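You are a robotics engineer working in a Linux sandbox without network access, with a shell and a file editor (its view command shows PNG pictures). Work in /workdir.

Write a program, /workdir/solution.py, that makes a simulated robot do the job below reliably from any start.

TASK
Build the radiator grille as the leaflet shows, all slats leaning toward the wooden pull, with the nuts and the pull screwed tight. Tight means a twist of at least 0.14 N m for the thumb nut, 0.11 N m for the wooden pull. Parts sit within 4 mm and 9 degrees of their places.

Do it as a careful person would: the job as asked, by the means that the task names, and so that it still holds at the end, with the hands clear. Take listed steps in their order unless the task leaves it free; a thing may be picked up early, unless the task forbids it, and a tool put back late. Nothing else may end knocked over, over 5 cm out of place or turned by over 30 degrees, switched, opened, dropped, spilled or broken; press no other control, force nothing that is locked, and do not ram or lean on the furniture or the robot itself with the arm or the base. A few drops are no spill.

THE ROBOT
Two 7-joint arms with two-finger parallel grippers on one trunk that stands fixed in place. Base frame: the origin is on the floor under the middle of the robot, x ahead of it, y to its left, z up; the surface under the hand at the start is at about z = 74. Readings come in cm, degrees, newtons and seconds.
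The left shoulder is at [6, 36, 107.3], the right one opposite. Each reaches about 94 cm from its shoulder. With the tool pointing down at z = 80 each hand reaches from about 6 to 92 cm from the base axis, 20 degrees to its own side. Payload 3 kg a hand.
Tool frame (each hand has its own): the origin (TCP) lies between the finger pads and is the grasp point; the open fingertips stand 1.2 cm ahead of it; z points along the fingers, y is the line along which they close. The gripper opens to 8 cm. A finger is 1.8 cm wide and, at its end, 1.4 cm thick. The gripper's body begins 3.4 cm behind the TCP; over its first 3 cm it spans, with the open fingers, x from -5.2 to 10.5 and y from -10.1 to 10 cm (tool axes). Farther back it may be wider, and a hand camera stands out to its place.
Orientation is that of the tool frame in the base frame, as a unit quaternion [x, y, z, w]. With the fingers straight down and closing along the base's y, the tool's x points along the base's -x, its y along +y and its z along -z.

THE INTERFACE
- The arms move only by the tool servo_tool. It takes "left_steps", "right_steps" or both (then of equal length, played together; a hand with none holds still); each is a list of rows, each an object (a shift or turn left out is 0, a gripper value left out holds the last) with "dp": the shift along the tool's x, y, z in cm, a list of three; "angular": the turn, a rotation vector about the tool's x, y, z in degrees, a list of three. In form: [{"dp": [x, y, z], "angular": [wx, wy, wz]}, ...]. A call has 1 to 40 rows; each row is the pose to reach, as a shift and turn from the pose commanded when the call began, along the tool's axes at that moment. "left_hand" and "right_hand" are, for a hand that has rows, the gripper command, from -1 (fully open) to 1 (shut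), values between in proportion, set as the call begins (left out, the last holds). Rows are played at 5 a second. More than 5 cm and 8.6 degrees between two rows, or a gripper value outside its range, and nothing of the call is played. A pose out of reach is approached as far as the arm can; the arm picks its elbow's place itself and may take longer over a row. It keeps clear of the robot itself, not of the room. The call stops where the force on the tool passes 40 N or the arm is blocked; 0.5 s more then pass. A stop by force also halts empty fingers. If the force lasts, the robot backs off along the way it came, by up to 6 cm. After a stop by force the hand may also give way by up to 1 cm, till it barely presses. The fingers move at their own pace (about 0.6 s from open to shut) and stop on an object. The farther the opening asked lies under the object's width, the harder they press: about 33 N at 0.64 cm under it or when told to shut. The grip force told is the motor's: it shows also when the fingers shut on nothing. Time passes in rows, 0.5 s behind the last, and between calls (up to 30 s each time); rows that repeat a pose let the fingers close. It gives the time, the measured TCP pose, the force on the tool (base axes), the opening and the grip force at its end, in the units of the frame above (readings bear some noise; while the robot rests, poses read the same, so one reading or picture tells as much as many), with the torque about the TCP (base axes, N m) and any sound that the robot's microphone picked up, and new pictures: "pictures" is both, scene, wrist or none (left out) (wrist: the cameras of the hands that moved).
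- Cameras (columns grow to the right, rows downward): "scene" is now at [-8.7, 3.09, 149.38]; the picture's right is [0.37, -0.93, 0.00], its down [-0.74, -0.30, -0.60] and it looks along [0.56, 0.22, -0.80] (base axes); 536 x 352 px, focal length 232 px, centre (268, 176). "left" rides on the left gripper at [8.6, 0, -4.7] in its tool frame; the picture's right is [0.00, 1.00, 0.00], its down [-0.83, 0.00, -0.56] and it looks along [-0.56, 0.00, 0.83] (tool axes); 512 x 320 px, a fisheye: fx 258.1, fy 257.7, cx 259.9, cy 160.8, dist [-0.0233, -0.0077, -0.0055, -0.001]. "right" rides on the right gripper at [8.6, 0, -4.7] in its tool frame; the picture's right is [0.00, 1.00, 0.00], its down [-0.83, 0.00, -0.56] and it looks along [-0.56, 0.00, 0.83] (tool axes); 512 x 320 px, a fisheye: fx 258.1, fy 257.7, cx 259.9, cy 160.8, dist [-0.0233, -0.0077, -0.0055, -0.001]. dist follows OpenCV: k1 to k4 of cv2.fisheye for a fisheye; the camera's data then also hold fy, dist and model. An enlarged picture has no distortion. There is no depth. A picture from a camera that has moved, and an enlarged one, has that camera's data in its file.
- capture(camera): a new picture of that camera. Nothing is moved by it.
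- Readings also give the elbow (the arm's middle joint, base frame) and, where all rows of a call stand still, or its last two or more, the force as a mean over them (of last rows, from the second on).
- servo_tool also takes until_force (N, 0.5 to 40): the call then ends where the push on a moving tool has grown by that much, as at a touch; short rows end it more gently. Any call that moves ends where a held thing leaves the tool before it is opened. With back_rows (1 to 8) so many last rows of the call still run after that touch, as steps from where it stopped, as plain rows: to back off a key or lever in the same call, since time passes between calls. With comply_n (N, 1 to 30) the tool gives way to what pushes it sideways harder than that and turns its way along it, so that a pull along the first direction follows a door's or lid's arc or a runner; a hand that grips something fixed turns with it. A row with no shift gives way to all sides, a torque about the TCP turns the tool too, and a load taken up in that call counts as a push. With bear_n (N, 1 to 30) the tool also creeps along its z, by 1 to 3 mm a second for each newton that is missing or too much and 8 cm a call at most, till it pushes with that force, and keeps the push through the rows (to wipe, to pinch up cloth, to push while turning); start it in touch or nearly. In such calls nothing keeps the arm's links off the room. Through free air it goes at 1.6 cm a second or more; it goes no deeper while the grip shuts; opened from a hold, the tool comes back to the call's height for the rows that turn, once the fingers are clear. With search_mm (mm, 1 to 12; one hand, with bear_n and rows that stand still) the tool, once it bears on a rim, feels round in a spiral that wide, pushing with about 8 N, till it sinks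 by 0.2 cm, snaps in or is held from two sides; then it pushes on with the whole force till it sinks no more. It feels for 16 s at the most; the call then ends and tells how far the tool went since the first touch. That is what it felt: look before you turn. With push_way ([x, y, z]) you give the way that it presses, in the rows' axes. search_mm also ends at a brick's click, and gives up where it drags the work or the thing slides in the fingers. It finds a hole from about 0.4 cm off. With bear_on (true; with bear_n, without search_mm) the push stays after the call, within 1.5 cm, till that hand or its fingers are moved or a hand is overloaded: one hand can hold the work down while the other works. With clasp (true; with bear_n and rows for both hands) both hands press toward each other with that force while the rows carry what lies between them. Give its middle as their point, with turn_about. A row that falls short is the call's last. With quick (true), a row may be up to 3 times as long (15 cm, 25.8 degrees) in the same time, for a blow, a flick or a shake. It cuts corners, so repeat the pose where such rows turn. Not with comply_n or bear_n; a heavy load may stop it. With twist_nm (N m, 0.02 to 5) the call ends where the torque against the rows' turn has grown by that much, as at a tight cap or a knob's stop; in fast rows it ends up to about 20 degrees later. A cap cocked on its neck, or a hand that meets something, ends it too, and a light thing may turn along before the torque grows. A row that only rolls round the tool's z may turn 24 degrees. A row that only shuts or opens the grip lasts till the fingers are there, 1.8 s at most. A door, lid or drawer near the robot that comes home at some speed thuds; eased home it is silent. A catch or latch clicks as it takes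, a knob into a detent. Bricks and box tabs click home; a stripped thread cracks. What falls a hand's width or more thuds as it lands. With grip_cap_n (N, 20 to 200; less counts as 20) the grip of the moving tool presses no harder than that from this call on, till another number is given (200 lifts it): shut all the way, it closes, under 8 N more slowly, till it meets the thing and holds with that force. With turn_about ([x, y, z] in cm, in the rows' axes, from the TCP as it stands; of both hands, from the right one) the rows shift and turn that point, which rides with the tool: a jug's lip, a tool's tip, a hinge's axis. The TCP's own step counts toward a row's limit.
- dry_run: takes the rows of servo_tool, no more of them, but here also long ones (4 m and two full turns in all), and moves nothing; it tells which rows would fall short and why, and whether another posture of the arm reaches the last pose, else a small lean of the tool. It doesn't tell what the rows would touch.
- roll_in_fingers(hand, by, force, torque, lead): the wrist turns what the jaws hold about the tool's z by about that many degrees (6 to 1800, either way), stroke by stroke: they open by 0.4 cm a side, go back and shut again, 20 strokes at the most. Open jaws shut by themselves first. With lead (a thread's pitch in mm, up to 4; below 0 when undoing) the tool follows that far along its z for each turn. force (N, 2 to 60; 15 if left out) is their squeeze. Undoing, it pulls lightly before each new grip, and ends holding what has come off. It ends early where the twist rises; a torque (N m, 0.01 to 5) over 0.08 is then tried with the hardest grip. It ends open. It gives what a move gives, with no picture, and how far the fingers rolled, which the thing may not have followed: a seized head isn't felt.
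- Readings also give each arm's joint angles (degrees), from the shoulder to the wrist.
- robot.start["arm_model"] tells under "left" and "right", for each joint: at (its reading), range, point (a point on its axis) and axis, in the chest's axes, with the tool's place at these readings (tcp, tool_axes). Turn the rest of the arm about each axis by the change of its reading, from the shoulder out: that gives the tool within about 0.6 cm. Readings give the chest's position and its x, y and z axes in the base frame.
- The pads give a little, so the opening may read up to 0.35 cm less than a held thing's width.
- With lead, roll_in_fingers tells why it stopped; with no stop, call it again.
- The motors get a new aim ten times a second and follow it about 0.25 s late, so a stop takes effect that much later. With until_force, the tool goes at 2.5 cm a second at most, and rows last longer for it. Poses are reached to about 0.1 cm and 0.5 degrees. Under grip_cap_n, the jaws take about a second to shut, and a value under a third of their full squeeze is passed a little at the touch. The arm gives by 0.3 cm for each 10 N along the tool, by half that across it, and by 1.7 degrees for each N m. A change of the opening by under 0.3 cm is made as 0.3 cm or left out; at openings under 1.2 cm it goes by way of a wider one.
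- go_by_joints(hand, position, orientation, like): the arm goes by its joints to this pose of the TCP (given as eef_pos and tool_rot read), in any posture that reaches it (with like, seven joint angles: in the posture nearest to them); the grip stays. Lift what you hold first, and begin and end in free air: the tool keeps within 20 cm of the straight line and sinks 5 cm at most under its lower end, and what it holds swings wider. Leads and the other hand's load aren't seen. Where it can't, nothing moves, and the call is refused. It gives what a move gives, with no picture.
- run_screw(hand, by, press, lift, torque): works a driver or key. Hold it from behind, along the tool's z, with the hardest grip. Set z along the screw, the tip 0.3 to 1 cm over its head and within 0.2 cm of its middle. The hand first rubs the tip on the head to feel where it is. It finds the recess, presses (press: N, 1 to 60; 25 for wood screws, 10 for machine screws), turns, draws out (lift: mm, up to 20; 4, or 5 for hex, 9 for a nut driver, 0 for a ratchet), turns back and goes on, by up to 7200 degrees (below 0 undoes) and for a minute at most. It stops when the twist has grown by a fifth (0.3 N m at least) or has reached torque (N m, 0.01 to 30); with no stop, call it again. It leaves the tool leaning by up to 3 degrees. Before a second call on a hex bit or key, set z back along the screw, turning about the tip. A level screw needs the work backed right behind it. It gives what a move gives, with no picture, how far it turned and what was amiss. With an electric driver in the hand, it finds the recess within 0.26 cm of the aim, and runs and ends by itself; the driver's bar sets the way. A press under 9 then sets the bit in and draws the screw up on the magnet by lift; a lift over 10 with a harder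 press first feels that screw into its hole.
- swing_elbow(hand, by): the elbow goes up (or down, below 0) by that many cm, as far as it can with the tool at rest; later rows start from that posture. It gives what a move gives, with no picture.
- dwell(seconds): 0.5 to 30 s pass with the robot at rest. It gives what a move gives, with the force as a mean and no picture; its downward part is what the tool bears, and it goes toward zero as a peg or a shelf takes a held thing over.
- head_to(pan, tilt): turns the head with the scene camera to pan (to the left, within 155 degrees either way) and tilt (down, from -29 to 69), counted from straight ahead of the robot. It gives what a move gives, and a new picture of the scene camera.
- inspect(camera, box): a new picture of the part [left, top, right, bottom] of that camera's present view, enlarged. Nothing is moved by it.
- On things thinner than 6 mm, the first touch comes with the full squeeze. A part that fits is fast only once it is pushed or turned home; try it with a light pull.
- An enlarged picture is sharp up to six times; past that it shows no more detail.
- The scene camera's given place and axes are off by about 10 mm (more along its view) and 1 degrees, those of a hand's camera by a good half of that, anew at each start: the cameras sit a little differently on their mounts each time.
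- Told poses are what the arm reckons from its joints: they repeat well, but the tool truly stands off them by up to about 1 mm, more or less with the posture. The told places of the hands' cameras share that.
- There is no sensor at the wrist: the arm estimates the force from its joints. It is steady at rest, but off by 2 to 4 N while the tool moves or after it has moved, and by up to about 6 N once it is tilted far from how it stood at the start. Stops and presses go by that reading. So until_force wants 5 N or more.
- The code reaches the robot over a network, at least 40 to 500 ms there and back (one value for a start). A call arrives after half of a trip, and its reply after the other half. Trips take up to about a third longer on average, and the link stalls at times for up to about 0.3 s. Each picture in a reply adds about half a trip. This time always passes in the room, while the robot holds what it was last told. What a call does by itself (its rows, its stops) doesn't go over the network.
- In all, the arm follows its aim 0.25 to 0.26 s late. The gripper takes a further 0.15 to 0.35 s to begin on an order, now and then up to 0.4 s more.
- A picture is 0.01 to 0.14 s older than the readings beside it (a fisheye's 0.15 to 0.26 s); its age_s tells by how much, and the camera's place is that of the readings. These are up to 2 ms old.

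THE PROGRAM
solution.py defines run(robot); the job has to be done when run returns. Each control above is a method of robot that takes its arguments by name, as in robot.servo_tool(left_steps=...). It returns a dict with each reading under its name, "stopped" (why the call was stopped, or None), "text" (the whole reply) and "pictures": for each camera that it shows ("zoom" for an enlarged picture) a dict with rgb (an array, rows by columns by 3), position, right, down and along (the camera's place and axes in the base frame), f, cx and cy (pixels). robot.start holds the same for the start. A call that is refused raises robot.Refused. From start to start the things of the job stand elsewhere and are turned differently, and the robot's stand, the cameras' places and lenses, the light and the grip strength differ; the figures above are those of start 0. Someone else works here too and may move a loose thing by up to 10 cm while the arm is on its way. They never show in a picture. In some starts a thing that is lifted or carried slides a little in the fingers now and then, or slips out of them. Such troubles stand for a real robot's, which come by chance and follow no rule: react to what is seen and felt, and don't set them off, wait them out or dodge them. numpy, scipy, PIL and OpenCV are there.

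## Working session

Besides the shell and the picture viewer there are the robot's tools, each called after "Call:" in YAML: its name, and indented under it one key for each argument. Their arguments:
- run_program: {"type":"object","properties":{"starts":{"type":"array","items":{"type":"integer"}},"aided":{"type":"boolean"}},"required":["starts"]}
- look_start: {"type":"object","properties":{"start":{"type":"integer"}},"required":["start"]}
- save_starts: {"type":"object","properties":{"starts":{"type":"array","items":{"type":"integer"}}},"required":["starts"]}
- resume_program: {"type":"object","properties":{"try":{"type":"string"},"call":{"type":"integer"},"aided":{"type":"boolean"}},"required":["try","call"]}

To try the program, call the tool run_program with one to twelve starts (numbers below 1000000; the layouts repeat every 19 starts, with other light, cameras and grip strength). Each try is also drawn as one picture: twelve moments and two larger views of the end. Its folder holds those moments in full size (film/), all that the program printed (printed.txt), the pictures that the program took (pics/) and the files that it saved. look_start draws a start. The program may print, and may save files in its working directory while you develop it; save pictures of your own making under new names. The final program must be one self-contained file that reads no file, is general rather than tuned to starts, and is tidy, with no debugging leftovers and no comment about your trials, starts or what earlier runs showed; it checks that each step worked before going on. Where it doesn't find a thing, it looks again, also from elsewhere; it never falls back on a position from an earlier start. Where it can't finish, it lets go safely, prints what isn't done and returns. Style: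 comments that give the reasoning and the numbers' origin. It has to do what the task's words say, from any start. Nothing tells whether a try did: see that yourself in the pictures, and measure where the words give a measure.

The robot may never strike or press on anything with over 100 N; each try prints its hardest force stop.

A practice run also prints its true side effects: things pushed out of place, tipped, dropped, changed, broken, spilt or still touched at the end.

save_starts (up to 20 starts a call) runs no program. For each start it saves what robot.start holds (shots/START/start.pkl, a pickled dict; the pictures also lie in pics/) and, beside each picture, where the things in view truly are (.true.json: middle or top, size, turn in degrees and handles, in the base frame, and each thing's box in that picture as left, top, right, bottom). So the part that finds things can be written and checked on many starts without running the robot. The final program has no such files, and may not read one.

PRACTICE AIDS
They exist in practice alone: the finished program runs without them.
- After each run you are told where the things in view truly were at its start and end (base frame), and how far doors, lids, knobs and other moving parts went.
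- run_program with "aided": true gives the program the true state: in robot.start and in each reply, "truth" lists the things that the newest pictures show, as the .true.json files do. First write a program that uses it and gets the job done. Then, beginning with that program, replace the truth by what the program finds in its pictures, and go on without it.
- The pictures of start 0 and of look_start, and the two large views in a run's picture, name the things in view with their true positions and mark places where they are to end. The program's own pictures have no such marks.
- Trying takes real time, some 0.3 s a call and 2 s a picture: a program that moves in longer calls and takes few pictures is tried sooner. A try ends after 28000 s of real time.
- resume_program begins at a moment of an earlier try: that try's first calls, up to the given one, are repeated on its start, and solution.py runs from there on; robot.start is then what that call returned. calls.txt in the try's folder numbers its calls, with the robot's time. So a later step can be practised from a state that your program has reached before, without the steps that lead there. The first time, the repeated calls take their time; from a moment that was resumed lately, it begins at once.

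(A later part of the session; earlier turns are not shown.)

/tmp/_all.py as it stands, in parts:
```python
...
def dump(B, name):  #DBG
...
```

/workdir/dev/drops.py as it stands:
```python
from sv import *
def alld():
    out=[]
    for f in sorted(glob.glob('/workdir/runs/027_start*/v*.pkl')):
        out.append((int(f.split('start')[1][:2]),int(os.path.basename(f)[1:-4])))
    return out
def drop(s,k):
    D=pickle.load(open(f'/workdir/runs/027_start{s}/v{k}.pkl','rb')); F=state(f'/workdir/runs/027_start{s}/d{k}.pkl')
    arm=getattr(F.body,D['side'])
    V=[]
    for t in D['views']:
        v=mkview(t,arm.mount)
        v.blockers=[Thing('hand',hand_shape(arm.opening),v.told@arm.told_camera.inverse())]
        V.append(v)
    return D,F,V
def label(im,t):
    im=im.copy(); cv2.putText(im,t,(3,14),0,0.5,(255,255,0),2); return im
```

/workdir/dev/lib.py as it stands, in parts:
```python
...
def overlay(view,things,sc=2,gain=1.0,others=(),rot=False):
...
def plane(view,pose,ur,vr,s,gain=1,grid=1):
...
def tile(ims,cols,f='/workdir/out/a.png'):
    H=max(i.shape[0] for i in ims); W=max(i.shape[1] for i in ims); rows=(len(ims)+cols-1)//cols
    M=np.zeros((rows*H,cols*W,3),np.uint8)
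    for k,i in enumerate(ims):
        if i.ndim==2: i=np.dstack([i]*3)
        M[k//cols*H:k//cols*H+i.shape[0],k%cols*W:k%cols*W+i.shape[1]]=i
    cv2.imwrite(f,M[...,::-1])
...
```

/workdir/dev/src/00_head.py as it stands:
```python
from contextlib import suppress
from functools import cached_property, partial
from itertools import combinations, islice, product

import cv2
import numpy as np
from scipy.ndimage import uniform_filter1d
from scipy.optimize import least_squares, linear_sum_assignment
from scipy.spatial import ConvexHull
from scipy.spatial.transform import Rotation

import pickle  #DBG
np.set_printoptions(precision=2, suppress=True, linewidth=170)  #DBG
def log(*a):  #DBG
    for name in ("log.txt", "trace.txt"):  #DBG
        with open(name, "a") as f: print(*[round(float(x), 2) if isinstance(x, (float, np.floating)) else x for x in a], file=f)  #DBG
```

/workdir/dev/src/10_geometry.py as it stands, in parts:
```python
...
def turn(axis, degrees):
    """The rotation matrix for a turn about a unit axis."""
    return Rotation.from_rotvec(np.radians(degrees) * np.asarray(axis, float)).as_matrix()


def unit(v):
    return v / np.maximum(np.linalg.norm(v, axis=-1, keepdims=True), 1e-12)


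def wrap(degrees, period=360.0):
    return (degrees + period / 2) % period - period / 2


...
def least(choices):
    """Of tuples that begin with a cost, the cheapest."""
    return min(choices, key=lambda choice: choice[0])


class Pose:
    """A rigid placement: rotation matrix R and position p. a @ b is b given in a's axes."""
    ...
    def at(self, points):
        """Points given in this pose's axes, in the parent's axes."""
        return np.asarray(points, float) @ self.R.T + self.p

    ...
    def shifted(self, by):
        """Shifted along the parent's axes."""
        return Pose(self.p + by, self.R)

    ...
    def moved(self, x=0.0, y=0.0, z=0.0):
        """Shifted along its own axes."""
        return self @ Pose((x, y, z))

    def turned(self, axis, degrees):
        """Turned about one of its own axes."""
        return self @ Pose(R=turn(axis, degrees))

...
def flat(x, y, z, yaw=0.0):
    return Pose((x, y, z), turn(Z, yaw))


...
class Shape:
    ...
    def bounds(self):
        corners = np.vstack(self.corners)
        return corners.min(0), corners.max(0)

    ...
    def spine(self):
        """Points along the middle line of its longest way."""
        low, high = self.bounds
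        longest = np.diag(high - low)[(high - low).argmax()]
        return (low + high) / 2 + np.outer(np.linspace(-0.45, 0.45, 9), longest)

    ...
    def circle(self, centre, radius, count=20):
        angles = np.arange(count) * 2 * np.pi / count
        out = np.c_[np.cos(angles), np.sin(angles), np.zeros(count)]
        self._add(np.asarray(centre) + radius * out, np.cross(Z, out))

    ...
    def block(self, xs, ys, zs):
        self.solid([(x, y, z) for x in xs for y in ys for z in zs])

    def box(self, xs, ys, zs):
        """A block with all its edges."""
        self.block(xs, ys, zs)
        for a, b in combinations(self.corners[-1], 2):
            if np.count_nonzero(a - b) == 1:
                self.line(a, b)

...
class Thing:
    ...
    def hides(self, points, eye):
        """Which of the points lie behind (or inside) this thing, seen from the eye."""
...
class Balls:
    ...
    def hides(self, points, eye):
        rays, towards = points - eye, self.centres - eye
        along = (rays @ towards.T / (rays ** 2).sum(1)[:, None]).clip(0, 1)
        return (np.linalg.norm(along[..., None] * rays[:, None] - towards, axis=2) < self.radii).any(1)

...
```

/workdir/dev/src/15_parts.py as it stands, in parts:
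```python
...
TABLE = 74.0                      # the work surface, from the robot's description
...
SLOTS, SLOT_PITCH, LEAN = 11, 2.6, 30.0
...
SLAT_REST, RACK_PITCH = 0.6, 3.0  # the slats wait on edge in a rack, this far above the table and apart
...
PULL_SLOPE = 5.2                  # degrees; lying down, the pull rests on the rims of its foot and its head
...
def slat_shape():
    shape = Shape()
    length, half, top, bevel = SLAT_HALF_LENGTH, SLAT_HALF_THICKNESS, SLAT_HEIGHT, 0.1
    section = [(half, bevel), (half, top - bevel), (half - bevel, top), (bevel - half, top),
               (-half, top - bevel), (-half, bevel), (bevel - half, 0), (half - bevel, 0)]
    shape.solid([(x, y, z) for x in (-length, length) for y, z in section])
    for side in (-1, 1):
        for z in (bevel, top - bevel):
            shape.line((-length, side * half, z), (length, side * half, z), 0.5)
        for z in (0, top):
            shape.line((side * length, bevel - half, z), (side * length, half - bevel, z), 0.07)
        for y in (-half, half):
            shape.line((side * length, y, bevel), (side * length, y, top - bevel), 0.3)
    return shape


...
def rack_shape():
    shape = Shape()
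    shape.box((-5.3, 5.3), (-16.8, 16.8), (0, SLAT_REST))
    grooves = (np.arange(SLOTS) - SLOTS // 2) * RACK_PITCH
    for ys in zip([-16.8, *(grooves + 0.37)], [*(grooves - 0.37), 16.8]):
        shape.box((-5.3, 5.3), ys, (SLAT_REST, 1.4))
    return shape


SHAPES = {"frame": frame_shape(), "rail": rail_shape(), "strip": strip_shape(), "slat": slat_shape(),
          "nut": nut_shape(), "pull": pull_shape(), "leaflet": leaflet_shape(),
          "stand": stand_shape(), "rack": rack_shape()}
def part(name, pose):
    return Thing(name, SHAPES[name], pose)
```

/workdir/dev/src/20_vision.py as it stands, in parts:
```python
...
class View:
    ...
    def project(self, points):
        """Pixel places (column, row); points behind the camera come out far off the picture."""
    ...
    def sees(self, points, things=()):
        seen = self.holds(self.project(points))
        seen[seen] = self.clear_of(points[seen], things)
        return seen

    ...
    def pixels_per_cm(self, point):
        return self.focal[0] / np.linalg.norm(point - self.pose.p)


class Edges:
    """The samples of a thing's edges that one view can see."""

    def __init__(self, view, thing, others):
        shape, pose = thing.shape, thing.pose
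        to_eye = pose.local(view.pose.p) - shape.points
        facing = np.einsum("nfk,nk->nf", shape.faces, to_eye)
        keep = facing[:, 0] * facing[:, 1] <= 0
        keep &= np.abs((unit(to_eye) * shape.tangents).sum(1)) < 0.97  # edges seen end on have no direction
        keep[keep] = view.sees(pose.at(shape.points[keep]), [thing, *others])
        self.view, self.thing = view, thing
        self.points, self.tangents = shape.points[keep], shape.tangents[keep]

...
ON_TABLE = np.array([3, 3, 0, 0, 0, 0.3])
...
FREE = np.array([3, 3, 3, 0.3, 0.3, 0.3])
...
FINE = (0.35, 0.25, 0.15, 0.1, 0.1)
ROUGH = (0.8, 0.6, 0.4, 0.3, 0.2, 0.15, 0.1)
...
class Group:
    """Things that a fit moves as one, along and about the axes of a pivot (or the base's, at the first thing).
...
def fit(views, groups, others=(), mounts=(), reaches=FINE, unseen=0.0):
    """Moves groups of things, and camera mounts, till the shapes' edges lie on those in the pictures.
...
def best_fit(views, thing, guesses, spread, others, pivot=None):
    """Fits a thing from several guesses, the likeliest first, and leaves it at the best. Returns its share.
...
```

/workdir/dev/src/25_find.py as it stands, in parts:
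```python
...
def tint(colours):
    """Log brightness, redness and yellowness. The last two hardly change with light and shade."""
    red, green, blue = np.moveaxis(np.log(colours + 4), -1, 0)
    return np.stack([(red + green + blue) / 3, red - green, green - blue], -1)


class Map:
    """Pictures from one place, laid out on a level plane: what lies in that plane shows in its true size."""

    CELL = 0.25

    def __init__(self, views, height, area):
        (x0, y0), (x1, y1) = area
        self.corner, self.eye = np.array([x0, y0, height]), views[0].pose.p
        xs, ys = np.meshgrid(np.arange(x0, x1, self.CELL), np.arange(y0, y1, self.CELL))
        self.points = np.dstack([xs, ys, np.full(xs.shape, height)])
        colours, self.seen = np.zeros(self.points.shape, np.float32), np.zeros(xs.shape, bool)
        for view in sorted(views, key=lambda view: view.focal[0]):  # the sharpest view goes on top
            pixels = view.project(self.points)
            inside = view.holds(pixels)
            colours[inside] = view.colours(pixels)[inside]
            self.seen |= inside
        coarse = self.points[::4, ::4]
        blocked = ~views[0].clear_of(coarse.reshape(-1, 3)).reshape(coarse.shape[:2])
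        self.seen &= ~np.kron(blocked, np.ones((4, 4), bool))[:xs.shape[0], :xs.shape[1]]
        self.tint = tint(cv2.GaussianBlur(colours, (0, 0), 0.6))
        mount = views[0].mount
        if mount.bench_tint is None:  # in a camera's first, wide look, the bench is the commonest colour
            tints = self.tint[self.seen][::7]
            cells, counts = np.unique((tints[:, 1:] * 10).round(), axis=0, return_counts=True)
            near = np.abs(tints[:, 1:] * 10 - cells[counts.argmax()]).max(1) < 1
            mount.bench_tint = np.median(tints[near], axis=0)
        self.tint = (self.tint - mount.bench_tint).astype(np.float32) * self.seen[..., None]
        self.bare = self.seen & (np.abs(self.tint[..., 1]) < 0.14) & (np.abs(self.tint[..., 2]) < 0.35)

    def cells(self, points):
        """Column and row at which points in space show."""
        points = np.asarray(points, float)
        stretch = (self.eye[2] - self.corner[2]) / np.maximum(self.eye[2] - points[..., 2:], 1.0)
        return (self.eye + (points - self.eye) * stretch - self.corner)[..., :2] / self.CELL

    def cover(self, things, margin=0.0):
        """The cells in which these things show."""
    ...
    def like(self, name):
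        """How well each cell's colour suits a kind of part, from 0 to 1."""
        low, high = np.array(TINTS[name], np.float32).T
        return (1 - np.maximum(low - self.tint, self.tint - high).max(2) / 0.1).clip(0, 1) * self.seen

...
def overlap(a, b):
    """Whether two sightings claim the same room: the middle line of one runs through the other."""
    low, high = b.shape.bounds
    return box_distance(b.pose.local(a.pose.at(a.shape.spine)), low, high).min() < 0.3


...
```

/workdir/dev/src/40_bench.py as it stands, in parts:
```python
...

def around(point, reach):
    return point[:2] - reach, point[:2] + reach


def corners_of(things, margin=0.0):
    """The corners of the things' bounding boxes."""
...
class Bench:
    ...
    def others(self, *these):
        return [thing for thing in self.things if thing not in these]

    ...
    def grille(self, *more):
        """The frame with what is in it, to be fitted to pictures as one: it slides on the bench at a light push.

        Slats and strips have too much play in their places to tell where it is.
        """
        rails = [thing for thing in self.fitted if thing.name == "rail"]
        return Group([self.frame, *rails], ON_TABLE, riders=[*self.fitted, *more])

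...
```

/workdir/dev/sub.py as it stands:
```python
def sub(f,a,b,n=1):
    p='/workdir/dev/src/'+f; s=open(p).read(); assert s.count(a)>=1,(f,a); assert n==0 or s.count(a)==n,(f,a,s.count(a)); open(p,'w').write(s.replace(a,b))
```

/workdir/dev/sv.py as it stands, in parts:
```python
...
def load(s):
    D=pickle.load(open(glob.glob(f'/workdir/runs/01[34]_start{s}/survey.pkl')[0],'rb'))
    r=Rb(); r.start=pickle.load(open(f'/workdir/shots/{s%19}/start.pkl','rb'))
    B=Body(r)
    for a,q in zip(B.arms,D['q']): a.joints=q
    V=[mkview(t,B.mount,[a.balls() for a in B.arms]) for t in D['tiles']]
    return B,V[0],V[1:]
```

View /workdir/out/a.png

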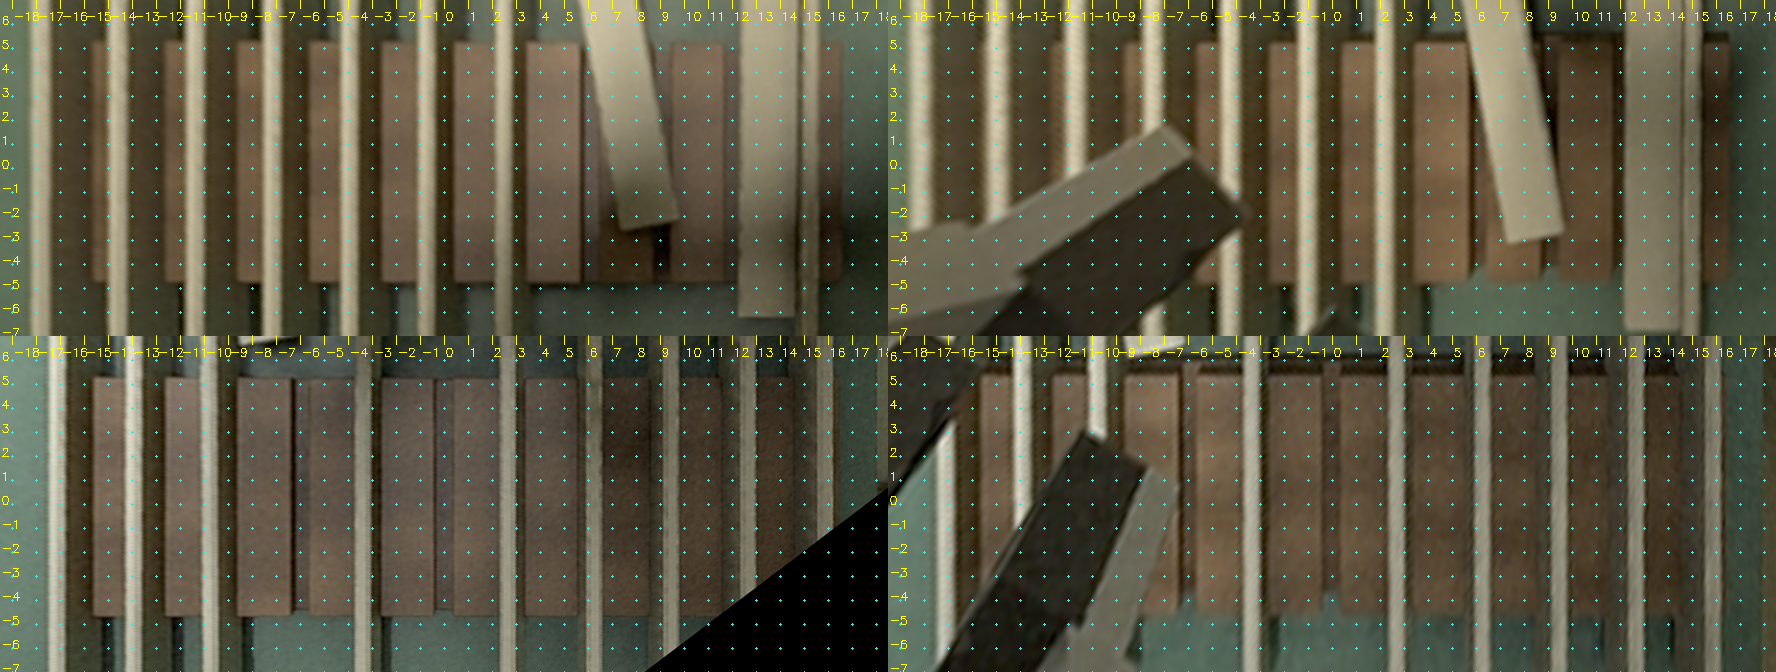

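```bash
cd /workdir/dev; python3 - <<'E'
from sub import sub
sub('15_parts.py','''    shape.box((-5.3, 5.3), (-16.8, 16.8), (0, SLAT_REST))
    grooves = (np.arange(SLOTS) - SLOTS // 2) * RACK_PITCH
    for ys in zip([-16.8, *(grooves + 0.37)], [*(grooves - 0.37), 16.8]):
        shape.box((-5.3, 5.3), ys, (SLAT_REST, 1.4))
''','''    shape.block((-5, 5), (-16.5, 16.5), (0, SLAT_REST))
    grooves = (np.arange(SLOTS) - SLOTS // 2) * RACK_PITCH
    for ys in zip([-16.5, *(grooves + 0.36)], [*(grooves - 0.36), 16.5]):
        shape.box((-5, 5), ys, (0, 1.4))
''')
E
cat > src/27_hunt.py <<'E'


# ----------------------------------------------------------------------------------------------
# Finding a part that has fallen, and may lie any way up on anything
# ----------------------------------------------------------------------------------------------

BARS = ("rail", "strip", "slat")
HEAP = 7.5  # no fallen part reaches higher over the bench


class Clues:
    """One view laid out on the bench round a site, with the edges in it that no known thing accounts for."""

    WAYS = 12  # the directions that edges are sorted into

    def __init__(self, view, known, site, reach):
        self.view, self.plan = view, Map([view], TABLE + 2, around(site, reach), cell=0.1)
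        plan = self.plan
        self.open = cv2.erode(plan.seen.astype(np.uint8), np.ones((7, 7))) > 0
        dx, dy = (cv2.Sobel(cv2.GaussianBlur(plan.tint, (0, 0), 0.8), -1, *order) / 8 for order in ((1, 0), (0, 1)))
        doubled = ((dx + 1j * dy) ** 2).sum(2)  # with its angle doubled, a gradient adds to its opposite
        doubled = cv2.blur(doubled.real, (3, 3)) + 1j * cv2.blur(doubled.imag, (3, 3))
        strength, across = np.sqrt(np.abs(doubled)), np.angle(doubled) / 2
        rows, columns = np.indices(strength.shape, np.float32)
        edge = self.open & (strength > 0.02)
        for side in (-1, 1):
            edge &= strength >= cv2.remap(strength, columns + side * np.cos(across), rows + side * np.sin(across), 1)
        self.angle = (np.degrees(across) + 90) % 180
        drawn = np.zeros((self.WAYS, *edge.shape), np.uint8)
        for thing in known:
            edges = Edges(view, thing, [other for other in known if other is not thing])
            ends = [plan.cells(thing.pose.at(edges.points + step * edges.tangents)) for step in (-0.35, 0.35)]
            for a, b, way in zip(*ends, self.way_of(ends[1] - ends[0])):
                for k in (-1, 0, 1):
                    cv2.line(drawn[(way + k) % self.WAYS], a.round().astype(int), b.round().astype(int), 1, 3)
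        ways = np.round(self.angle / 180 * self.WAYS).astype(int) % self.WAYS
        self.fresh = edge & (np.take_along_axis(drawn, ways[None], 0)[0] == 0)
        # What a model's edge earns in each cell, by its direction. An edge that is accounted for may be shared.
        self.worth = np.zeros(drawn.shape, np.float32)
        for way in range(self.WAYS):
            alike = np.abs(wrap(self.angle - way * 180 / self.WAYS, 180)) < 17
            for pixels, worth in (self.fresh, 1.0), (edge, 0.5):
                distance = cv2.distanceTransform((~(pixels & alike)).astype(np.uint8), cv2.DIST_L2, 3) * plan.cell
                self.worth[way] = np.maximum(self.worth[way], worth / (1 + (distance / 0.15) ** 2))
        self.worth[:, ~self.open] = 0.3

    def way_of(self, steps):
        return np.round(np.arctan2(steps[..., 1], steps[..., 0]) / np.pi * self.WAYS).astype(int) % self.WAYS

    def index(self, points):
        """Rows and columns for points in space; those beyond the map get its rim, which counts as unseen."""
        column, row = np.moveaxis(self.plan.cells(points).round().clip(0, np.array(self.open.shape[::-1]) - 1), -1, 0)
        return row.astype(int), column.astype(int)

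    def support(self, points, tangents):
        """How well the picture bears out edges through these points."""
        way = self.way_of(self.plan.cells(points + 0.1 * tangents) - self.plan.cells(points))
        return self.worth[(way, *self.index(points))]

    def lines(self, count):
        """The longest fresh straight edges, each as points along it in the map's plane."""
        points, angles = self.plan.points[self.fresh], self.angle[self.fresh]
        normals = np.array([turn(Z, angle)[:, 1] for angle in range(180)])
        offsets = (points - points.mean(0)) @ normals.T if len(points) else np.zeros((0, 180))
        alike = np.abs(wrap(angles[:, None] - np.arange(180), 180)) < 6
        for _ in range(count):
            votes = np.histogram2d(np.nonzero(alike)[1], offsets[alike], (np.arange(181), np.arange(-50, 50, 0.1)))[0]
            votes = uniform_filter1d(votes, 2)
            if votes.max() < 15:  # the votes of an edge 3 cm long
                break
            angle, place = np.unravel_index(votes.argmax(), votes.shape)
            on = alike[:, angle] & (np.abs(offsets[:, angle] + 50 - 0.1 * place) < 0.15)
            alike[on] = False
            middle, along = points[on].mean(0), np.linalg.svd(points[on] - points[on].mean(0), full_matrices=False)[2][0]
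            yield middle + np.outer(np.percentile((points[on] - middle) @ along, np.linspace(12, 88, 8)), along)


def bar_guesses(name, clues):
    """Poses for a bar such that one of its long edges is one of the fresh lines, and all views show the others."""
    low, high = SHAPES[name].bounds
    _, width, height = (high - low) / 2
    section = np.array([(width, height), (-width, height), (-width, -height), (width, -height)])
    guesses = []
    for clue in clues[:2]:
        eye = clue.plan.eye
        for line in clue.lines(8):
            # The line's two ends are somewhere on their rays; the bar is rolled about it by any angle.
            heights = np.array([(a, b) for a, b in product(np.arange(0, HEAP, 0.2), repeat=2)
                                if abs(a - b) < 0.4 * np.linalg.norm(line[0] - line[-1])]) + TABLE
            ends = eye + (line[[0, -1]] - eye) * ((eye[2] - heights) / (eye[2] - line[0, 2]))[..., None]
            along = unit(ends[:, 1] - ends[:, 0])
            shares = np.linalg.norm(line - line[0], axis=1) / np.linalg.norm(line[-1] - line[0])
            samples = ends[:, :1] + shares[:, None] * (ends[:, 1:] - ends[:, :1])
            worth = sum(other.support(samples, along[:, None]).mean(1) for other in clues)
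            keep = np.argsort(-worth)[:40]
            samples, along = samples[keep], along[keep]
            side = unit(np.cross(Z, along))
            level = np.stack([along, side, np.cross(along, side)], -1)
            options = []
            for roll, first in product(range(0, 180, 10), range(4)):
                R = level @ turn(X, roll)
                edges = samples[:, None] + ((section - section[first]) @ R[..., 1:].swapaxes(1, 2))[:, :, None]
                total, count = 0, 0
                for other in clues:
                    facing = ((other.plan.eye - edges[:, :, 4]) @ R[..., 1:] * section > 0).any(-1)
                    total += (other.support(edges, along[:, None, None]).mean(2) * facing).sum(1)
                    count += facing.sum(1)
                worth = total / count - (edges[..., 2].min((1, 2)) < TABLE - 0.3)
                k = worth.argmax()
                options.append((-worth[k], Pose(edges[k].mean((0, 1)), R[k])))
            guesses.append(least(options))
    # A rail shows which way up and round it lies only by its slots.
    turns = product((0, 180), repeat=2) if name == "rail" else [(0, 0)]
    shifts = np.outer(np.arange(-0.9, 0.9, 0.01) * high[0], X)
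    return [(pose.turned(X, a).turned(Z, b).moved(z=-height), shifts @ pose.R.T)
            for a, b in turns for _, pose in sorted(guesses, key=lambda guess: guess[0])[:5]]


def round_guesses(name, clues):
    """Poses for a nut or the pull where all views show its colour and fresh edges."""
    ground = clues[0].plan.points[::4, ::4] * (1, 1, 0)
    points = ground + (TABLE + np.arange(0.7, HEAP, 0.4))[:, None, None, None] * Z
    worth = 0
    for clue in clues:
        colour, edges = (cv2.GaussianBlur(layer.astype(np.float32), (0, 0), spread / clue.plan.cell)
                         for layer, spread in ((clue.plan.like(name), 0.5), (clue.fresh, 0.9)))
        worth += np.where(clue.open, np.sqrt(colour * np.minimum(edges / 0.1, 1)), 0.25)[clue.index(points)]
    peaks = np.argwhere(worth >= maximum_filter(worth, 7))
    spots = points[tuple(peaks[np.argsort(-worth[tuple(peaks.T)])[:4]].T)]
    tips = [(0, 0), *product((30, 60), range(0, 360, 45)), *product([90], range(0, 180, 20))] if name == "nut" else [
        (0, 0), (180, 0), *product((55, 90 - PULL_SLOPE, 120), range(0, 360, 24))]
    shifts = np.array(list(product(np.arange(-1, 1.1, 0.2), repeat=3)))
    return [(flat(*spot, yaw).turned(Y, tip).moved(z=-SHAPES[name].bounds[1][2] / 2), shifts)
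            for spot in spots for tip, yaw in tips]


def fallen(name, clues, known):
    """The likeliest sighting of a part of this kind, or None."""
    views, trials = [clue.view for clue in clues], []
    for pose, shifts in (bar_guesses if name in BARS else round_guesses)(name, clues):
        thing, worth = part(name, pose), 0
        for clue in clues:
            edges = Edges(clue.view, thing, [], whole=True)
            some = slice(None, None, len(edges.points) // 90 + 1)
            worth += clue.support(pose.at(edges.points[some]) + shifts[:, None], edges.tangents[some] @ pose.R.T).mean(1)
        worth -= 9 * (pose.at(np.vstack(thing.shape.corners))[:, 2].min() + shifts[:, 2] < TABLE - 0.4)
        trials.append((-worth.max() / len(clues), pose.shifted(shifts[worth.argmax()])))
    found = []
    for w, pose in sorted(trials, key=lambda trial: trial[0])[:6]:
        thing = part(name, pose)
        share, = fit(views, [Group([thing], FREE / 3)], known, reaches=FINE)
        all_edges = [Edges(view, thing, known) for view in views]
        worth = np.concatenate([[0], *(clue.support(thing.pose.at(edges.points), edges.tangents @ thing.pose.R.T)
                                       for clue, edges in zip(clues, all_edges))]).mean()
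        shown = [clue.plan.cover([thing], -0.15) & clue.open for clue in clues]
        colour = np.concatenate([[0], *(clue.plan.like(name)[mask] for clue, mask in zip(clues, shown))]).mean()
        thing.dbg = np.array([-w, share, worth, colour])  #DBG
        thing.sureness = share * worth * colour ** 0.5
        found.append(thing)
    return sorted(found, key=lambda thing: -thing.sureness)
E
python3 - <<'E'
from sub import sub
sub('00_head.py','import uniform_filter1d','import maximum_filter, uniform_filter1d')
sub('25_find.py','''    CELL = 0.25

    def __init__(self, views, height, area):
        (x0, y0), (x1, y1) = area
        self.corner, self.eye = np.array([x0, y0, height]), views[0].pose.p
''','''    def __init__(self, views, height, area, cell=0.25):
        (x0, y0), (x1, y1) = area
        self.cell, self.corner, self.eye = cell, np.array([x0, y0, height]), views[0].pose.p
''')
sub('25_find.py','.CELL','.cell',0)
sub('20_vision.py','''    """The samples of a thing's edges that one view can see."""

    def __init__(self, view, thing, others):''','''    """The samples of a thing's edges that one view can see; with whole, all those that face its camera."""

    def __init__(self, view, thing, others, whole=False):''')
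sub('20_vision.py','''        keep[keep] = view.sees(pose.at(shape.points[keep]), [thing, *others])
''','''        points = pose.at(shape.points[keep])
        keep[keep] = ~thing.hides(points, view.pose.p) if whole else view.sees(points, [thing, *others])
''')
sub('40_bench.py','''def around(point, reach):
    return point[:2] - reach, point[:2] + reach


''','')
sub('25_find.py','''class Map:''','''def around(point, reach):
    return point[:2] - reach, point[:2] + reach


class Map:''')
E
cat >> drops.py <<'E'
import time
def crop(im,v,site,r=15,n=310,sc=1):
    px=(v.project(site+np.array([[0,0,0.]]))[0]+.5)*sc-.5; h=r*v.pixels_per_cm(site)*sc
    M=np.array([[n/2/h,0,n/2-px[0]*n/2/h],[0,n/2/h,n/2-px[1]*n/2/h]])
    return cv2.warpAffine(im,M,(n,n),flags=cv2.INTER_AREA)
def refit(B,V,site):
    fit(V,[B.grille()],B.things,reaches=ROUGH)
    for t in B.holders+B.loose:
        if np.linalg.norm(t.pose.at(t.shape.spine)-site,axis=1).min()<24:
            p=t.pose
            t.share=best_fit(V,t,[p.shifted(d) for d in (0*X,.5*X,-.5*X,.5*Y,-.5*Y)],ON_TABLE/3,B.others(t))
            if t.share<0.4: t.pose=p
E
./r <<'E'
from drops import *
D,F,V=drop(41,1); B=F.bench
t0=time.time(); refit(B,V,D['site']); print(time.time()-t0,[round(getattr(t,'share',-1),2) for t in B.holders+B.loose])
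t0=time.time(); C=[Clues(v,B.things,D['site'],22) for v in V]; print(time.time()-t0)
t0=time.time(); R=fallen('slat',C,B.things); print(time.time()-t0)
for t in R: print(t.pose.at(t.shape.spine[4]),t.dbg,t.sureness)
ims=[]
for c in C:
    im=np.clip(np.exp(c.plan.tint[...,:1].repeat(3,2))*90,0,255).astype(np.uint8); im[c.worth.max(0)>0.45]=(0,90,255); im[c.fresh]=(255,255,0); im[~c.open]=0; ims.append(im)
ims+=[cv2.resize(overlay(v,R[:1],2,others=B.things),(440,440),interpolation=cv2.INTER_AREA) for v in V]
tile(ims,4)
E
```

```text
3.4239084720611572 [-1, np.float64(0.62), np.float64(0.92), np.float64(0.91), np.float64(0.9), np.float64(0.8), np.float64(0.84), np.float64(0.89), np.float64(0.87), np.float64(0.92), np.float64(0.94), np.float64(0.86), np.float64(0.87), np.float64(0.91), np.float64(0.94), np.float64(0.97), np.float64(0.95), np.float64(0.96), np.float64(0.78)]
0.767411470413208
1.844567060470581
[62.552 44.92  75.772] [0.5   0.74  0.548 0.999] 0.40563167619015145
[62.551 44.921 75.774] [0.528 0.735 0.547 0.999] 0.40166999309666374
[62.551 44.921 75.774] [0.5   0.732 0.546 0.999] 0.39996594835845317
[68.203 58.168 75.123] [0.449 0.54  0.481 0.995] 0.25897449440925
[49.497 58.088 75.152] [0.471 0.538 0.437 0.994] 0.23454991171910927
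```

View /workdir/out/a.png

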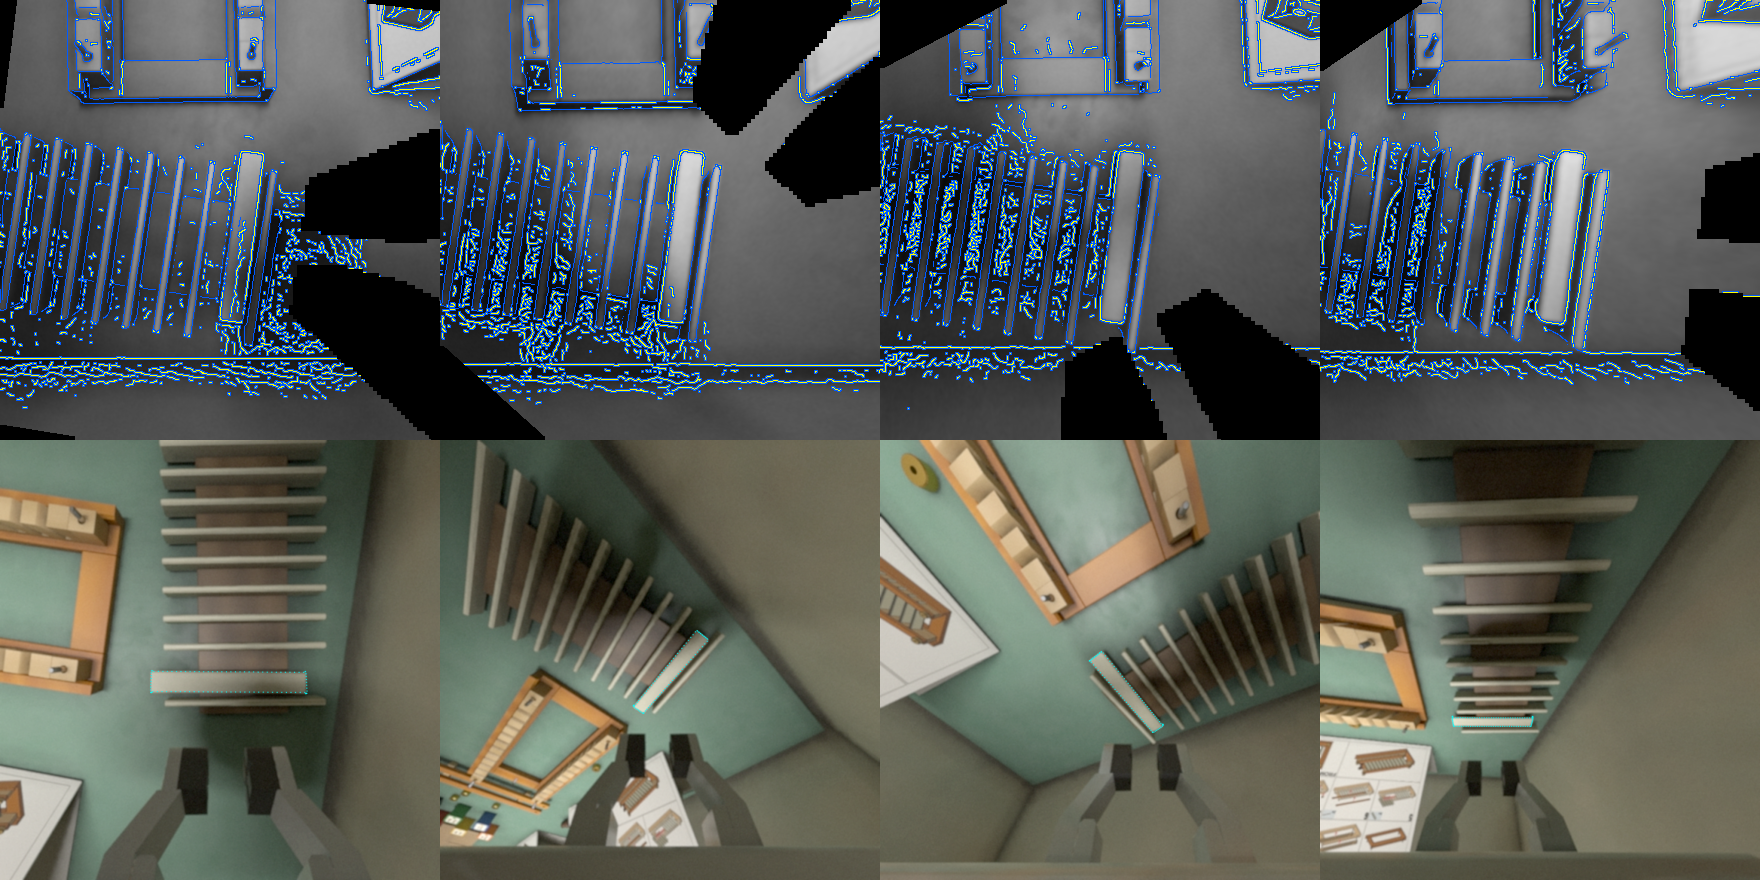

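```bash
cd /workdir/dev; python3 - <<'E'
from sub import sub
sub('25_find.py','''        self.tint = tint(cv2.GaussianBlur(colours, (0, 0), 0.6))
''','''        self.colours = cv2.GaussianBlur(colours, (0, 0), 0.6)
        self.tint = tint(self.colours)
''')
sub('27_hunt.py','''        dx, dy = (cv2.Sobel(cv2.GaussianBlur(plan.tint, (0, 0), 0.8), -1, *order) / 8 for order in ((1, 0), (0, 1)))
''','''        shades = np.log(cv2.GaussianBlur(plan.colours, (0, 0), 0.5) + 30)  # the 30 keeps grain in the dark down
        dx, dy = (cv2.Sobel(shades, -1, *order) / 8 for order in ((1, 0), (0, 1)))
''')
sub('27_hunt.py','strength > 0.02','strength > 0.035')
E
cat > h1.py <<'E'
from drops import *
import sys
res={}
starts=sorted({s for s,k in alld()})[int(sys.argv[1])::2]
for s in starts:
    extra=[]
    for s_,k in alld():
        if s_!=s: continue
        D,F,V=drop(s,k); B=F.bench; B.loose+=extra
        t0=time.time(); refit(B,V,D['site']); 
        C=[Clues(v,B.things,D['site'],24) for v in V]
        R=fallen(D['name'],C,B.things)
        t=R[0]; second=[u for u in R if not overlap(u,t)]
        lo,hi=t.shape.bounds
        print(s,k,D['name'],t.pose.at((lo+hi)/2).round(1),'up',t.pose.R[2].round(2),t.dbg.round(2),'sure %.2f'%t.sureness,'2nd %.2f'%(second[0].sureness if second else 0),'%.0fs'%(time.time()-t0),flush=True)
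        res[s,k]=(D['name'],[(u.pose.p,u.pose.R,u.sureness) for u in R],[(u.name,u.pose.p,u.pose.R) for u in B.things])
        if t.sureness>0.3: extra.append(t)
pickle.dump(res,open(f'/workdir/out/h1_{sys.argv[1]}.pkl','wb'))
E
export OMP_NUM_THREADS=1 OPENBLAS_NUM_THREADS=1; python3 h1.py 0 > /tmp/h0.txt 2>&1 & sleep 3; python3 h1.py 1 > /tmp/h1.txt 2>&1; wait; cat /tmp/h0.txt /tmp/h1.txt | sort -k3,3 -s | tr -s ' '
```

```text
41 2 nut [ 44.8 -29.6 74.6] up [-0.05 0.07 1. ] [0.7 0.84 0.73 0.85] sure 0.57 2nd 0.00 7s
41 5 nut [66.2 -1.1 74.7] up [-0.02 0.03 1. ] [0.44 0.86 0.73 0.57] sure 0.47 2nd 0.11 7s
44 2 nut [ 54. -21.1 74.5] up [-0.1 0.04 0.99] [0.71 0.87 0.76 0.7 ] sure 0.55 2nd 0.00 7s
44 5 nut [57.9 -5.4 74.5] up [-0.06 0.03 1. ] [0.67 0.84 0.74 0.65] sure 0.50 2nd 0.00 7s
49 2 nut [ 41.2 -29.5 74.6] up [-0.01 0.09 1. ] [0.71 0.87 0.76 0.91] sure 0.63 2nd 0.00 7s
49 5 nut [57.6 17.1 74.9] up [-0.46 -0.08 0.89] [0.53 0.83 0.58 0.9 ] sure 0.46 2nd 0.00 8s
51 3 nut [74.7 -1.6 74.6] up [-0.08 -0.02 1. ] [0.72 0.87 0.75 0.67] sure 0.53 2nd 0.00 7s
51 8 nut [ 51.3 -18. 74.5] up [-0.05 0.11 0.99] [0.67 0.87 0.73 0.67] sure 0.52 2nd 0.00 7s
53 3 nut [57.4 2.8 76.6] up [-0.06 0.02 1. ] [0.63 0.79 0.68 0.72] sure 0.46 2nd 0.00 8s
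53 8 nut [ 57.9 -13.7 74.6] up [-0.06 0.08 0.99] [0.72 0.86 0.76 0.88] sure 0.61 2nd 0.00 7s
55 2 nut [65.9 2.5 74.6] up [-0.11 -0.03 0.99] [0.7 0.87 0.68 0.78] sure 0.53 2nd 0.00 7s
55 6 nut [ 78.9 -10.9 74.6] up [-0.1 -0.01 1. ] [0.77 0.93 0.79 0.86] sure 0.68 2nd 0.00 6s
42 3 nut [63. 25.1 75. ] up [-1. -0. 0.01] [0.49 0.83 0.57 0.57] sure 0.36 2nd 0.07 8s
45 1 nut [51.9 -2.4 74.6] up [0.01 0.04 1. ] [0.78 0.96 0.81 0.89] sure 0.74 2nd 0.00 7s
45 3 nut [ 28.1 -15.8 74.6] up [-0.02 0.04 1. ] [0.77 0.82 0.75 0.93] sure 0.59 2nd 0.31 7s
50 3 nut [ 54.1 -10. 76.2] up [-1. 0.01 -0.09] [0.49 0.84 0.51 0.84] sure 0.39 2nd 0.21 7s
50 7 nut [72. 3.8 79.4] up [-1. -0. 0.05] [0.38 0.62 0.39 0.03] sure 0.04 2nd 0.01 7s
52 2 nut [ 50.6 -14.4 74.5] up [-0.07 0.09 0.99] [0.74 0.89 0.75 0.9 ] sure 0.64 2nd 0.00 7s
52 5 nut [65.3 -1.3 74.6] up [-0.1 0.03 0.99] [0.72 0.89 0.73 0.86] sure 0.60 2nd 0.00 7s
54 3 nut [60.7 13.3 75. ] up [-1. -0.01 -0.02] [0.55 0.94 0.62 0.64] sure 0.47 2nd 0.18 6s
54 7 nut [ 36.1 -25.6 74.6] up [-0.08 0.05 1. ] [0.75 0.91 0.77 0.91] sure 0.67 2nd 0.00 6s
56 3 nut [ 73.4 -16.4 74.5] up [-0.09 -0.01 1. ] [0.73 0.87 0.75 0.88] sure 0.61 2nd 0.00 7s
56 8 nut [ 48.6 -20.6 74.5] up [-0.06 0.08 0.99] [0.74 0.88 0.76 0.79] sure 0.59 2nd 0.00 7s
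41 3 pull [ 77.7 -21.1 75.3] up [-0.99 0.01 0.12] [0.42 0.87 0.63 0.86] sure 0.51 2nd 0.11 12s
44 3 pull [ 58.5 -18.3 75.1] up [-0.99 0. 0.11] [0.39 0.65 0.47 0.79] sure 0.27 2nd 0.00 12s
49 3 pull [ 60.3 -29.9 75.2] up [-0.99 0.03 0.11] [0.54 0.84 0.61 0.88] sure 0.48 2nd 0.00 11s
51 4 pull [49.5 -5.2 75.3] up [-0.99 -0.01 0.11] [0.48 0.83 0.56 0.9 ] sure 0.44 2nd 0.00 12s
53 4 pull [79.8 18. 77.4] up [-0.9 0.02 -0.43] [0.34 0.59 0.32 0.5 ] sure 0.14 2nd 0.11 11s
55 4 pull [61.9 21.6 75.1] up [-1. 0.01 0.05] [0.37 0.56 0.43 0.75] sure 0.21 2nd 0.00 12s
42 4 pull [ 53.9 -23.4 75.3] up [-0.99 -0.02 0.12] [0.44 0.92 0.67 0.95] sure 0.60 2nd 0.00 11s
45 2 pull [ 39.3 -16.9 75.3] up [-0.99 0.05 0.13] [0.54 0.85 0.6 0.87] sure 0.47 2nd 0.00 12s
50 4 pull [ 63.9 -19.7 75.2] up [-0.99 -0.02 0.12] [0.38 0.72 0.57 0.84] sure 0.37 2nd 0.12 11s
52 3 pull [ 66.4 -19.7 75.2] up [-1. 0.01 0.09] [0.58 0.89 0.66 0.9 ] sure 0.55 2nd 0.00 11s
54 4 pull [ 62.2 -37. 76.2] up [-0. -0. 1.] [0.46 0.92 0.68 0.66] sure 0.51 2nd 0.16 11s
56 4 pull [ 57.1 -23.3 75.2] up [-0.99 -0.05 0.11] [0.57 0.86 0.6 0.86] sure 0.48 2nd 0.22 12s
51 2 rail [55.3 21.3 78. ] up [-0.13 -0.27 0.95] [0.53 0.92 0.68 0.98] sure 0.62 2nd 0.00 5s
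51 6 rail [49.2 15. 75.5] up [-0. 0.01 1. ] [0.69 0.94 0.71 0.94] sure 0.64 2nd 0.00 4s
53 2 rail [39.2 24.2 75.5] up [-0. 0.03 1. ] [0.52 0.84 0.6 0.94] sure 0.49 2nd 0.00 4s
53 6 rail [44.9 24.7 75.2] up [-0. 1. -0.06] [0.51 0.79 0.6 0.97] sure 0.46 2nd 0.00 4s
42 2 rail [43.6 14.2 75.3] up [-0. -0.18 0.98] [0.32 0.78 0.38 0.78] sure 0.27 2nd 0.10 5s
42 6 rail [44.2 14.3 75.5] up [-0. 0.02 1. ] [0.68 0.92 0.7 0.89] sure 0.60 2nd 0.00 3s
50 2 rail [35.8 18.4 75.5] up [-0. 0.02 1. ] [0.57 0.88 0.64 0.93] sure 0.54 2nd 0.00 4s
50 5 rail [25. 14.4 75.1] up [-0. 1. -0.] [0.63 0.88 0.69 0.94] sure 0.59 2nd 0.00 3s
54 2 rail [39.6 13.3 75.5] up [-0. 0.01 1. ] [0.69 0.94 0.71 0.93] sure 0.65 2nd 0.00 4s
54 5 rail [34.6 24.4 75.5] up [-0. 0.01 1. ] [0.66 0.94 0.72 0.92] sure 0.65 2nd 0.00 5s
56 2 rail [50.4 15.7 78.3] up [-0.07 -0.16 0.98] [0.7 0.93 0.7 0.88] sure 0.62 2nd 0.00 4s
56 6 rail [39.7 18. 75.1] up [-0. 1. -0.] [0.7 0.9 0.74 0.93] sure 0.64 2nd 0.00 4s
41 1 slat [62.6 44.9 75.8] up [-0. 0.98 0.2 ] [0.56 0.74 0.57 1. ] sure 0.42 2nd 0.19 6s
41 4 slat [55. 28.4 75.7] up [0. 0.99 0.16] [0.63 0.77 0.67 0.99] sure 0.51 2nd 0.17 6s
41 7 slat [48.6 41. 75.9] up [0. 0.98 0.2 ] [0.43 0.79 0.55 1. ] sure 0.44 2nd 0.36 6s
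44 1 slat [69.2 49.5 75.7] up [-0. 1. 0.02] [0.59 0.97 0.71 1. ] sure 0.69 2nd 0.10 5s
44 4 slat [63.5 31.4 76.6] up [-0. -0.01 1. ] [0.75 0.94 0.78 0.89] sure 0.70 2nd 0.24 5s
44 7 slat [62.2 31.4 75.6] up [0. 0.99 0.14] [0.61 0.84 0.64 0.99] sure 0.54 2nd 0.52 5s
49 1 slat [45.4 39.2 75.7] up [-0.01 0.99 0.17] [0.41 0.85 0.59 1. ] sure 0.50 2nd 0.24 5s
49 4 slat [53.4 25.6 76.6] up [ 0.16 -0.02 0.99] [0.66 0.94 0.77 0.88] sure 0.68 2nd 0.29 6s
49 6 slat [54.2 25.5 75.8] up [0.15 0.98 0.12] [0.5 0.86 0.67 0.99] sure 0.58 2nd 0.49 5s
51 1 slat [75.2 50.5 75.7] up [-0. 0.98 0.18] [0.59 0.94 0.7 0.98] sure 0.65 2nd 0.23 5s
51 7 slat [63.7 14.5 74.2] up [-0. 0.99 0.11] [0.56 0.93 0.77 0.96] sure 0.70 2nd 0.39 4s
53 1 slat [57.4 58.3 75.7] up [0. 0.98 0.21] [0.41 0.92 0.6 0.99] sure 0.55 2nd 0.26 6s
53 7 slat [50.8 58.2 75.7] up [0.01 0.98 0.19] [0.57 0.85 0.61 1. ] sure 0.52 2nd 0.06 6s
55 1 slat [42.8 57.1 75.9] up [-0.01 1. -0.05] [0.62 0.89 0.67 1. ] sure 0.59 2nd 0.31 5s
55 3 slat [43.3 56.2 76.7] up [-0.18 0.84 0.51] [0.3 0.56 0.32 0.91] sure 0.17 2nd 0.16 5s
42 1 slat [36.2 48.7 75.9] up [-0.01 1. 0.06] [0.56 0.63 0.6 1. ] sure 0.38 2nd 0.10 5s
42 7 slat [62.9 30.7 75.7] up [0.16 0.98 0.11] [0.63 0.83 0.73 0.99] sure 0.60 2nd 0.04 5s
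50 1 slat [39.6 49. 75.7] up [-0. 1. 0.01] [0.61 0.91 0.71 1. ] sure 0.65 2nd 0.43 5s
50 6 slat [54.5 45.5 76.6] up [-0. -0.02 1. ] [0.61 0.95 0.7 0.94] sure 0.64 2nd 0.10 5s
52 1 slat [53.6 51.6 75.8] up [ 0. 0.18 -0.98] [0.64 0.91 0.72 0.99] sure 0.65 2nd 0.30 4s
52 4 slat [62.1 32.4 75.4] up [0.14 0.98 0.13] [0.68 0.86 0.77 1. ] sure 0.66 2nd 0.19 4s
52 7 slat [64.8 36.9 75.8] up [0.01 0.98 0.19] [0.71 0.93 0.73 0.99] sure 0.67 2nd 0.33 5s
54 1 slat [64.4 48.6 75.7] up [0. 0.99 0.16] [0.66 0.95 0.69 0.98] sure 0.65 2nd 0.17 5s
54 6 slat [60.1 35.3 75.5] up [-0.13 0.98 0.17] [0.69 0.8 0.74 1. ] sure 0.59 2nd 0.15 5s
56 1 slat [45.4 47.4 76.6] up [-0. -0.02 1. ] [0.67 0.95 0.78 0.98] sure 0.74 2nd 0.00 5s
56 7 slat [67.2 44.8 76.6] up [0. 0.04 1. ] [0.6 0.97 0.7 0.96] sure 0.67 2nd 0.00 5s
41 6 strip [55. -8.9 74.4] up [0. 0.06 1. ] [0.69 0.89 0.81 0.89] sure 0.69 2nd 0.00 4s
44 6 strip [52.9 10. 78.6] up [-0.25 0.06 -0.97] [0.65 0.85 0.68 0.8 ] sure 0.52 2nd 0.17 4s
51 5 strip [ 59.5 -12.9 75.6] up [0. 0.03 1. ] [0.62 0.84 0.72 0.9 ] sure 0.57 2nd 0.00 5s
53 5 strip [53.8 -1.2 75.6] up [-0. 0.07 1. ] [0.6 0.86 0.67 0.92] sure 0.56 2nd 0.00 5s
55 5 strip [60.6 20.5 78.9] up [ 0. -0.03 1. ] [0.59 0.84 0.69 0.94] sure 0.55 2nd 0.00 3s
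42 5 strip [ 57.7 -12.5 75.6] up [-0. 0.02 1. ] [0.59 0.9 0.7 0.92] sure 0.61 2nd 0.00 4s
42 8 strip [77.6 10.9 77.2] up [ 0.12 0.99 -0.09] [0.67 0.91 0.77 0.95] sure 0.68 2nd 0.00 3s
52 6 strip [66.3 -2.1 75.6] up [ 0. -0.02 1. ] [0.7 0.92 0.77 0.93] sure 0.68 2nd 0.00 5s
54 8 strip [57.9 16.6 78.1] up [-0. 1. 0.01] [0.78 0.98 0.84 0.98] sure 0.81 2nd 0.00 4s
56 5 strip [ 57.6 -10.7 75.9] up [0.03 0.02 1. ] [0.58 0.88 0.67 0.98] sure 0.58 2nd 0.00 5s
```

```bash
cd /workdir/dev; python3 - <<'E'
from sub import sub
sub('15_parts.py','''        for z in (bevel, top - bevel):
            shape.line((-length, side * half, z), (length, side * half, z), 0.5)
        for z in (0, top):
            shape.line(''','''        for z, up in (0, -1), (top, 1):
            # A bevel's two edges show where they are the contour, and the one on the broad face also as a crease.
            broad, narrow, between = side * Y, up * Z, side * Y + up * Z
            for y, height, faces in ((half - bevel, z, (narrow, between)), (half, z - up * bevel, (between, broad)),
                                     (half, z - up * bevel, (narrow - 0.5 * broad, -broad))):
                shape.line((-length, side * y, height), (length, side * y, height), 0.5, faces)
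            shape.line(''')
E
cat >> drops.py <<'E'
def hres():
    r={}
    for i in (0,1): r.update(pickle.load(open(f'/workdir/out/h1_{i}.pkl','rb')))
    return r
def clueim(c):
    im=(255*np.clip(c.plan.colours/255,0,1)**0.7).astype(np.uint8); im[c.fresh]=(255,0,255); im[~c.open]=0; return im
E
./r <<'E'
from drops import *
H=hres(); ims=[]
for s,k in ((50,7),(55,3),(44,3),(55,4)):
    D,F,V=drop(s,k); n,R,K=H[s,k]; K=[part(a,Pose(p,r)) for a,p,r in K]
    for v in V:
        c=Clues(v,K,D['site'],20); im=clueim(c)
        t=part(n,Pose(*R[0][:2])); e=Edges(v,t,K)
        for u in c.plan.cells(t.pose.at(e.points)): cv2.circle(im,u.round().astype(int),0,(0,255,255),-1)
        ims.append(im)
tile(ims,4)
E
```

```text
(no output)
```

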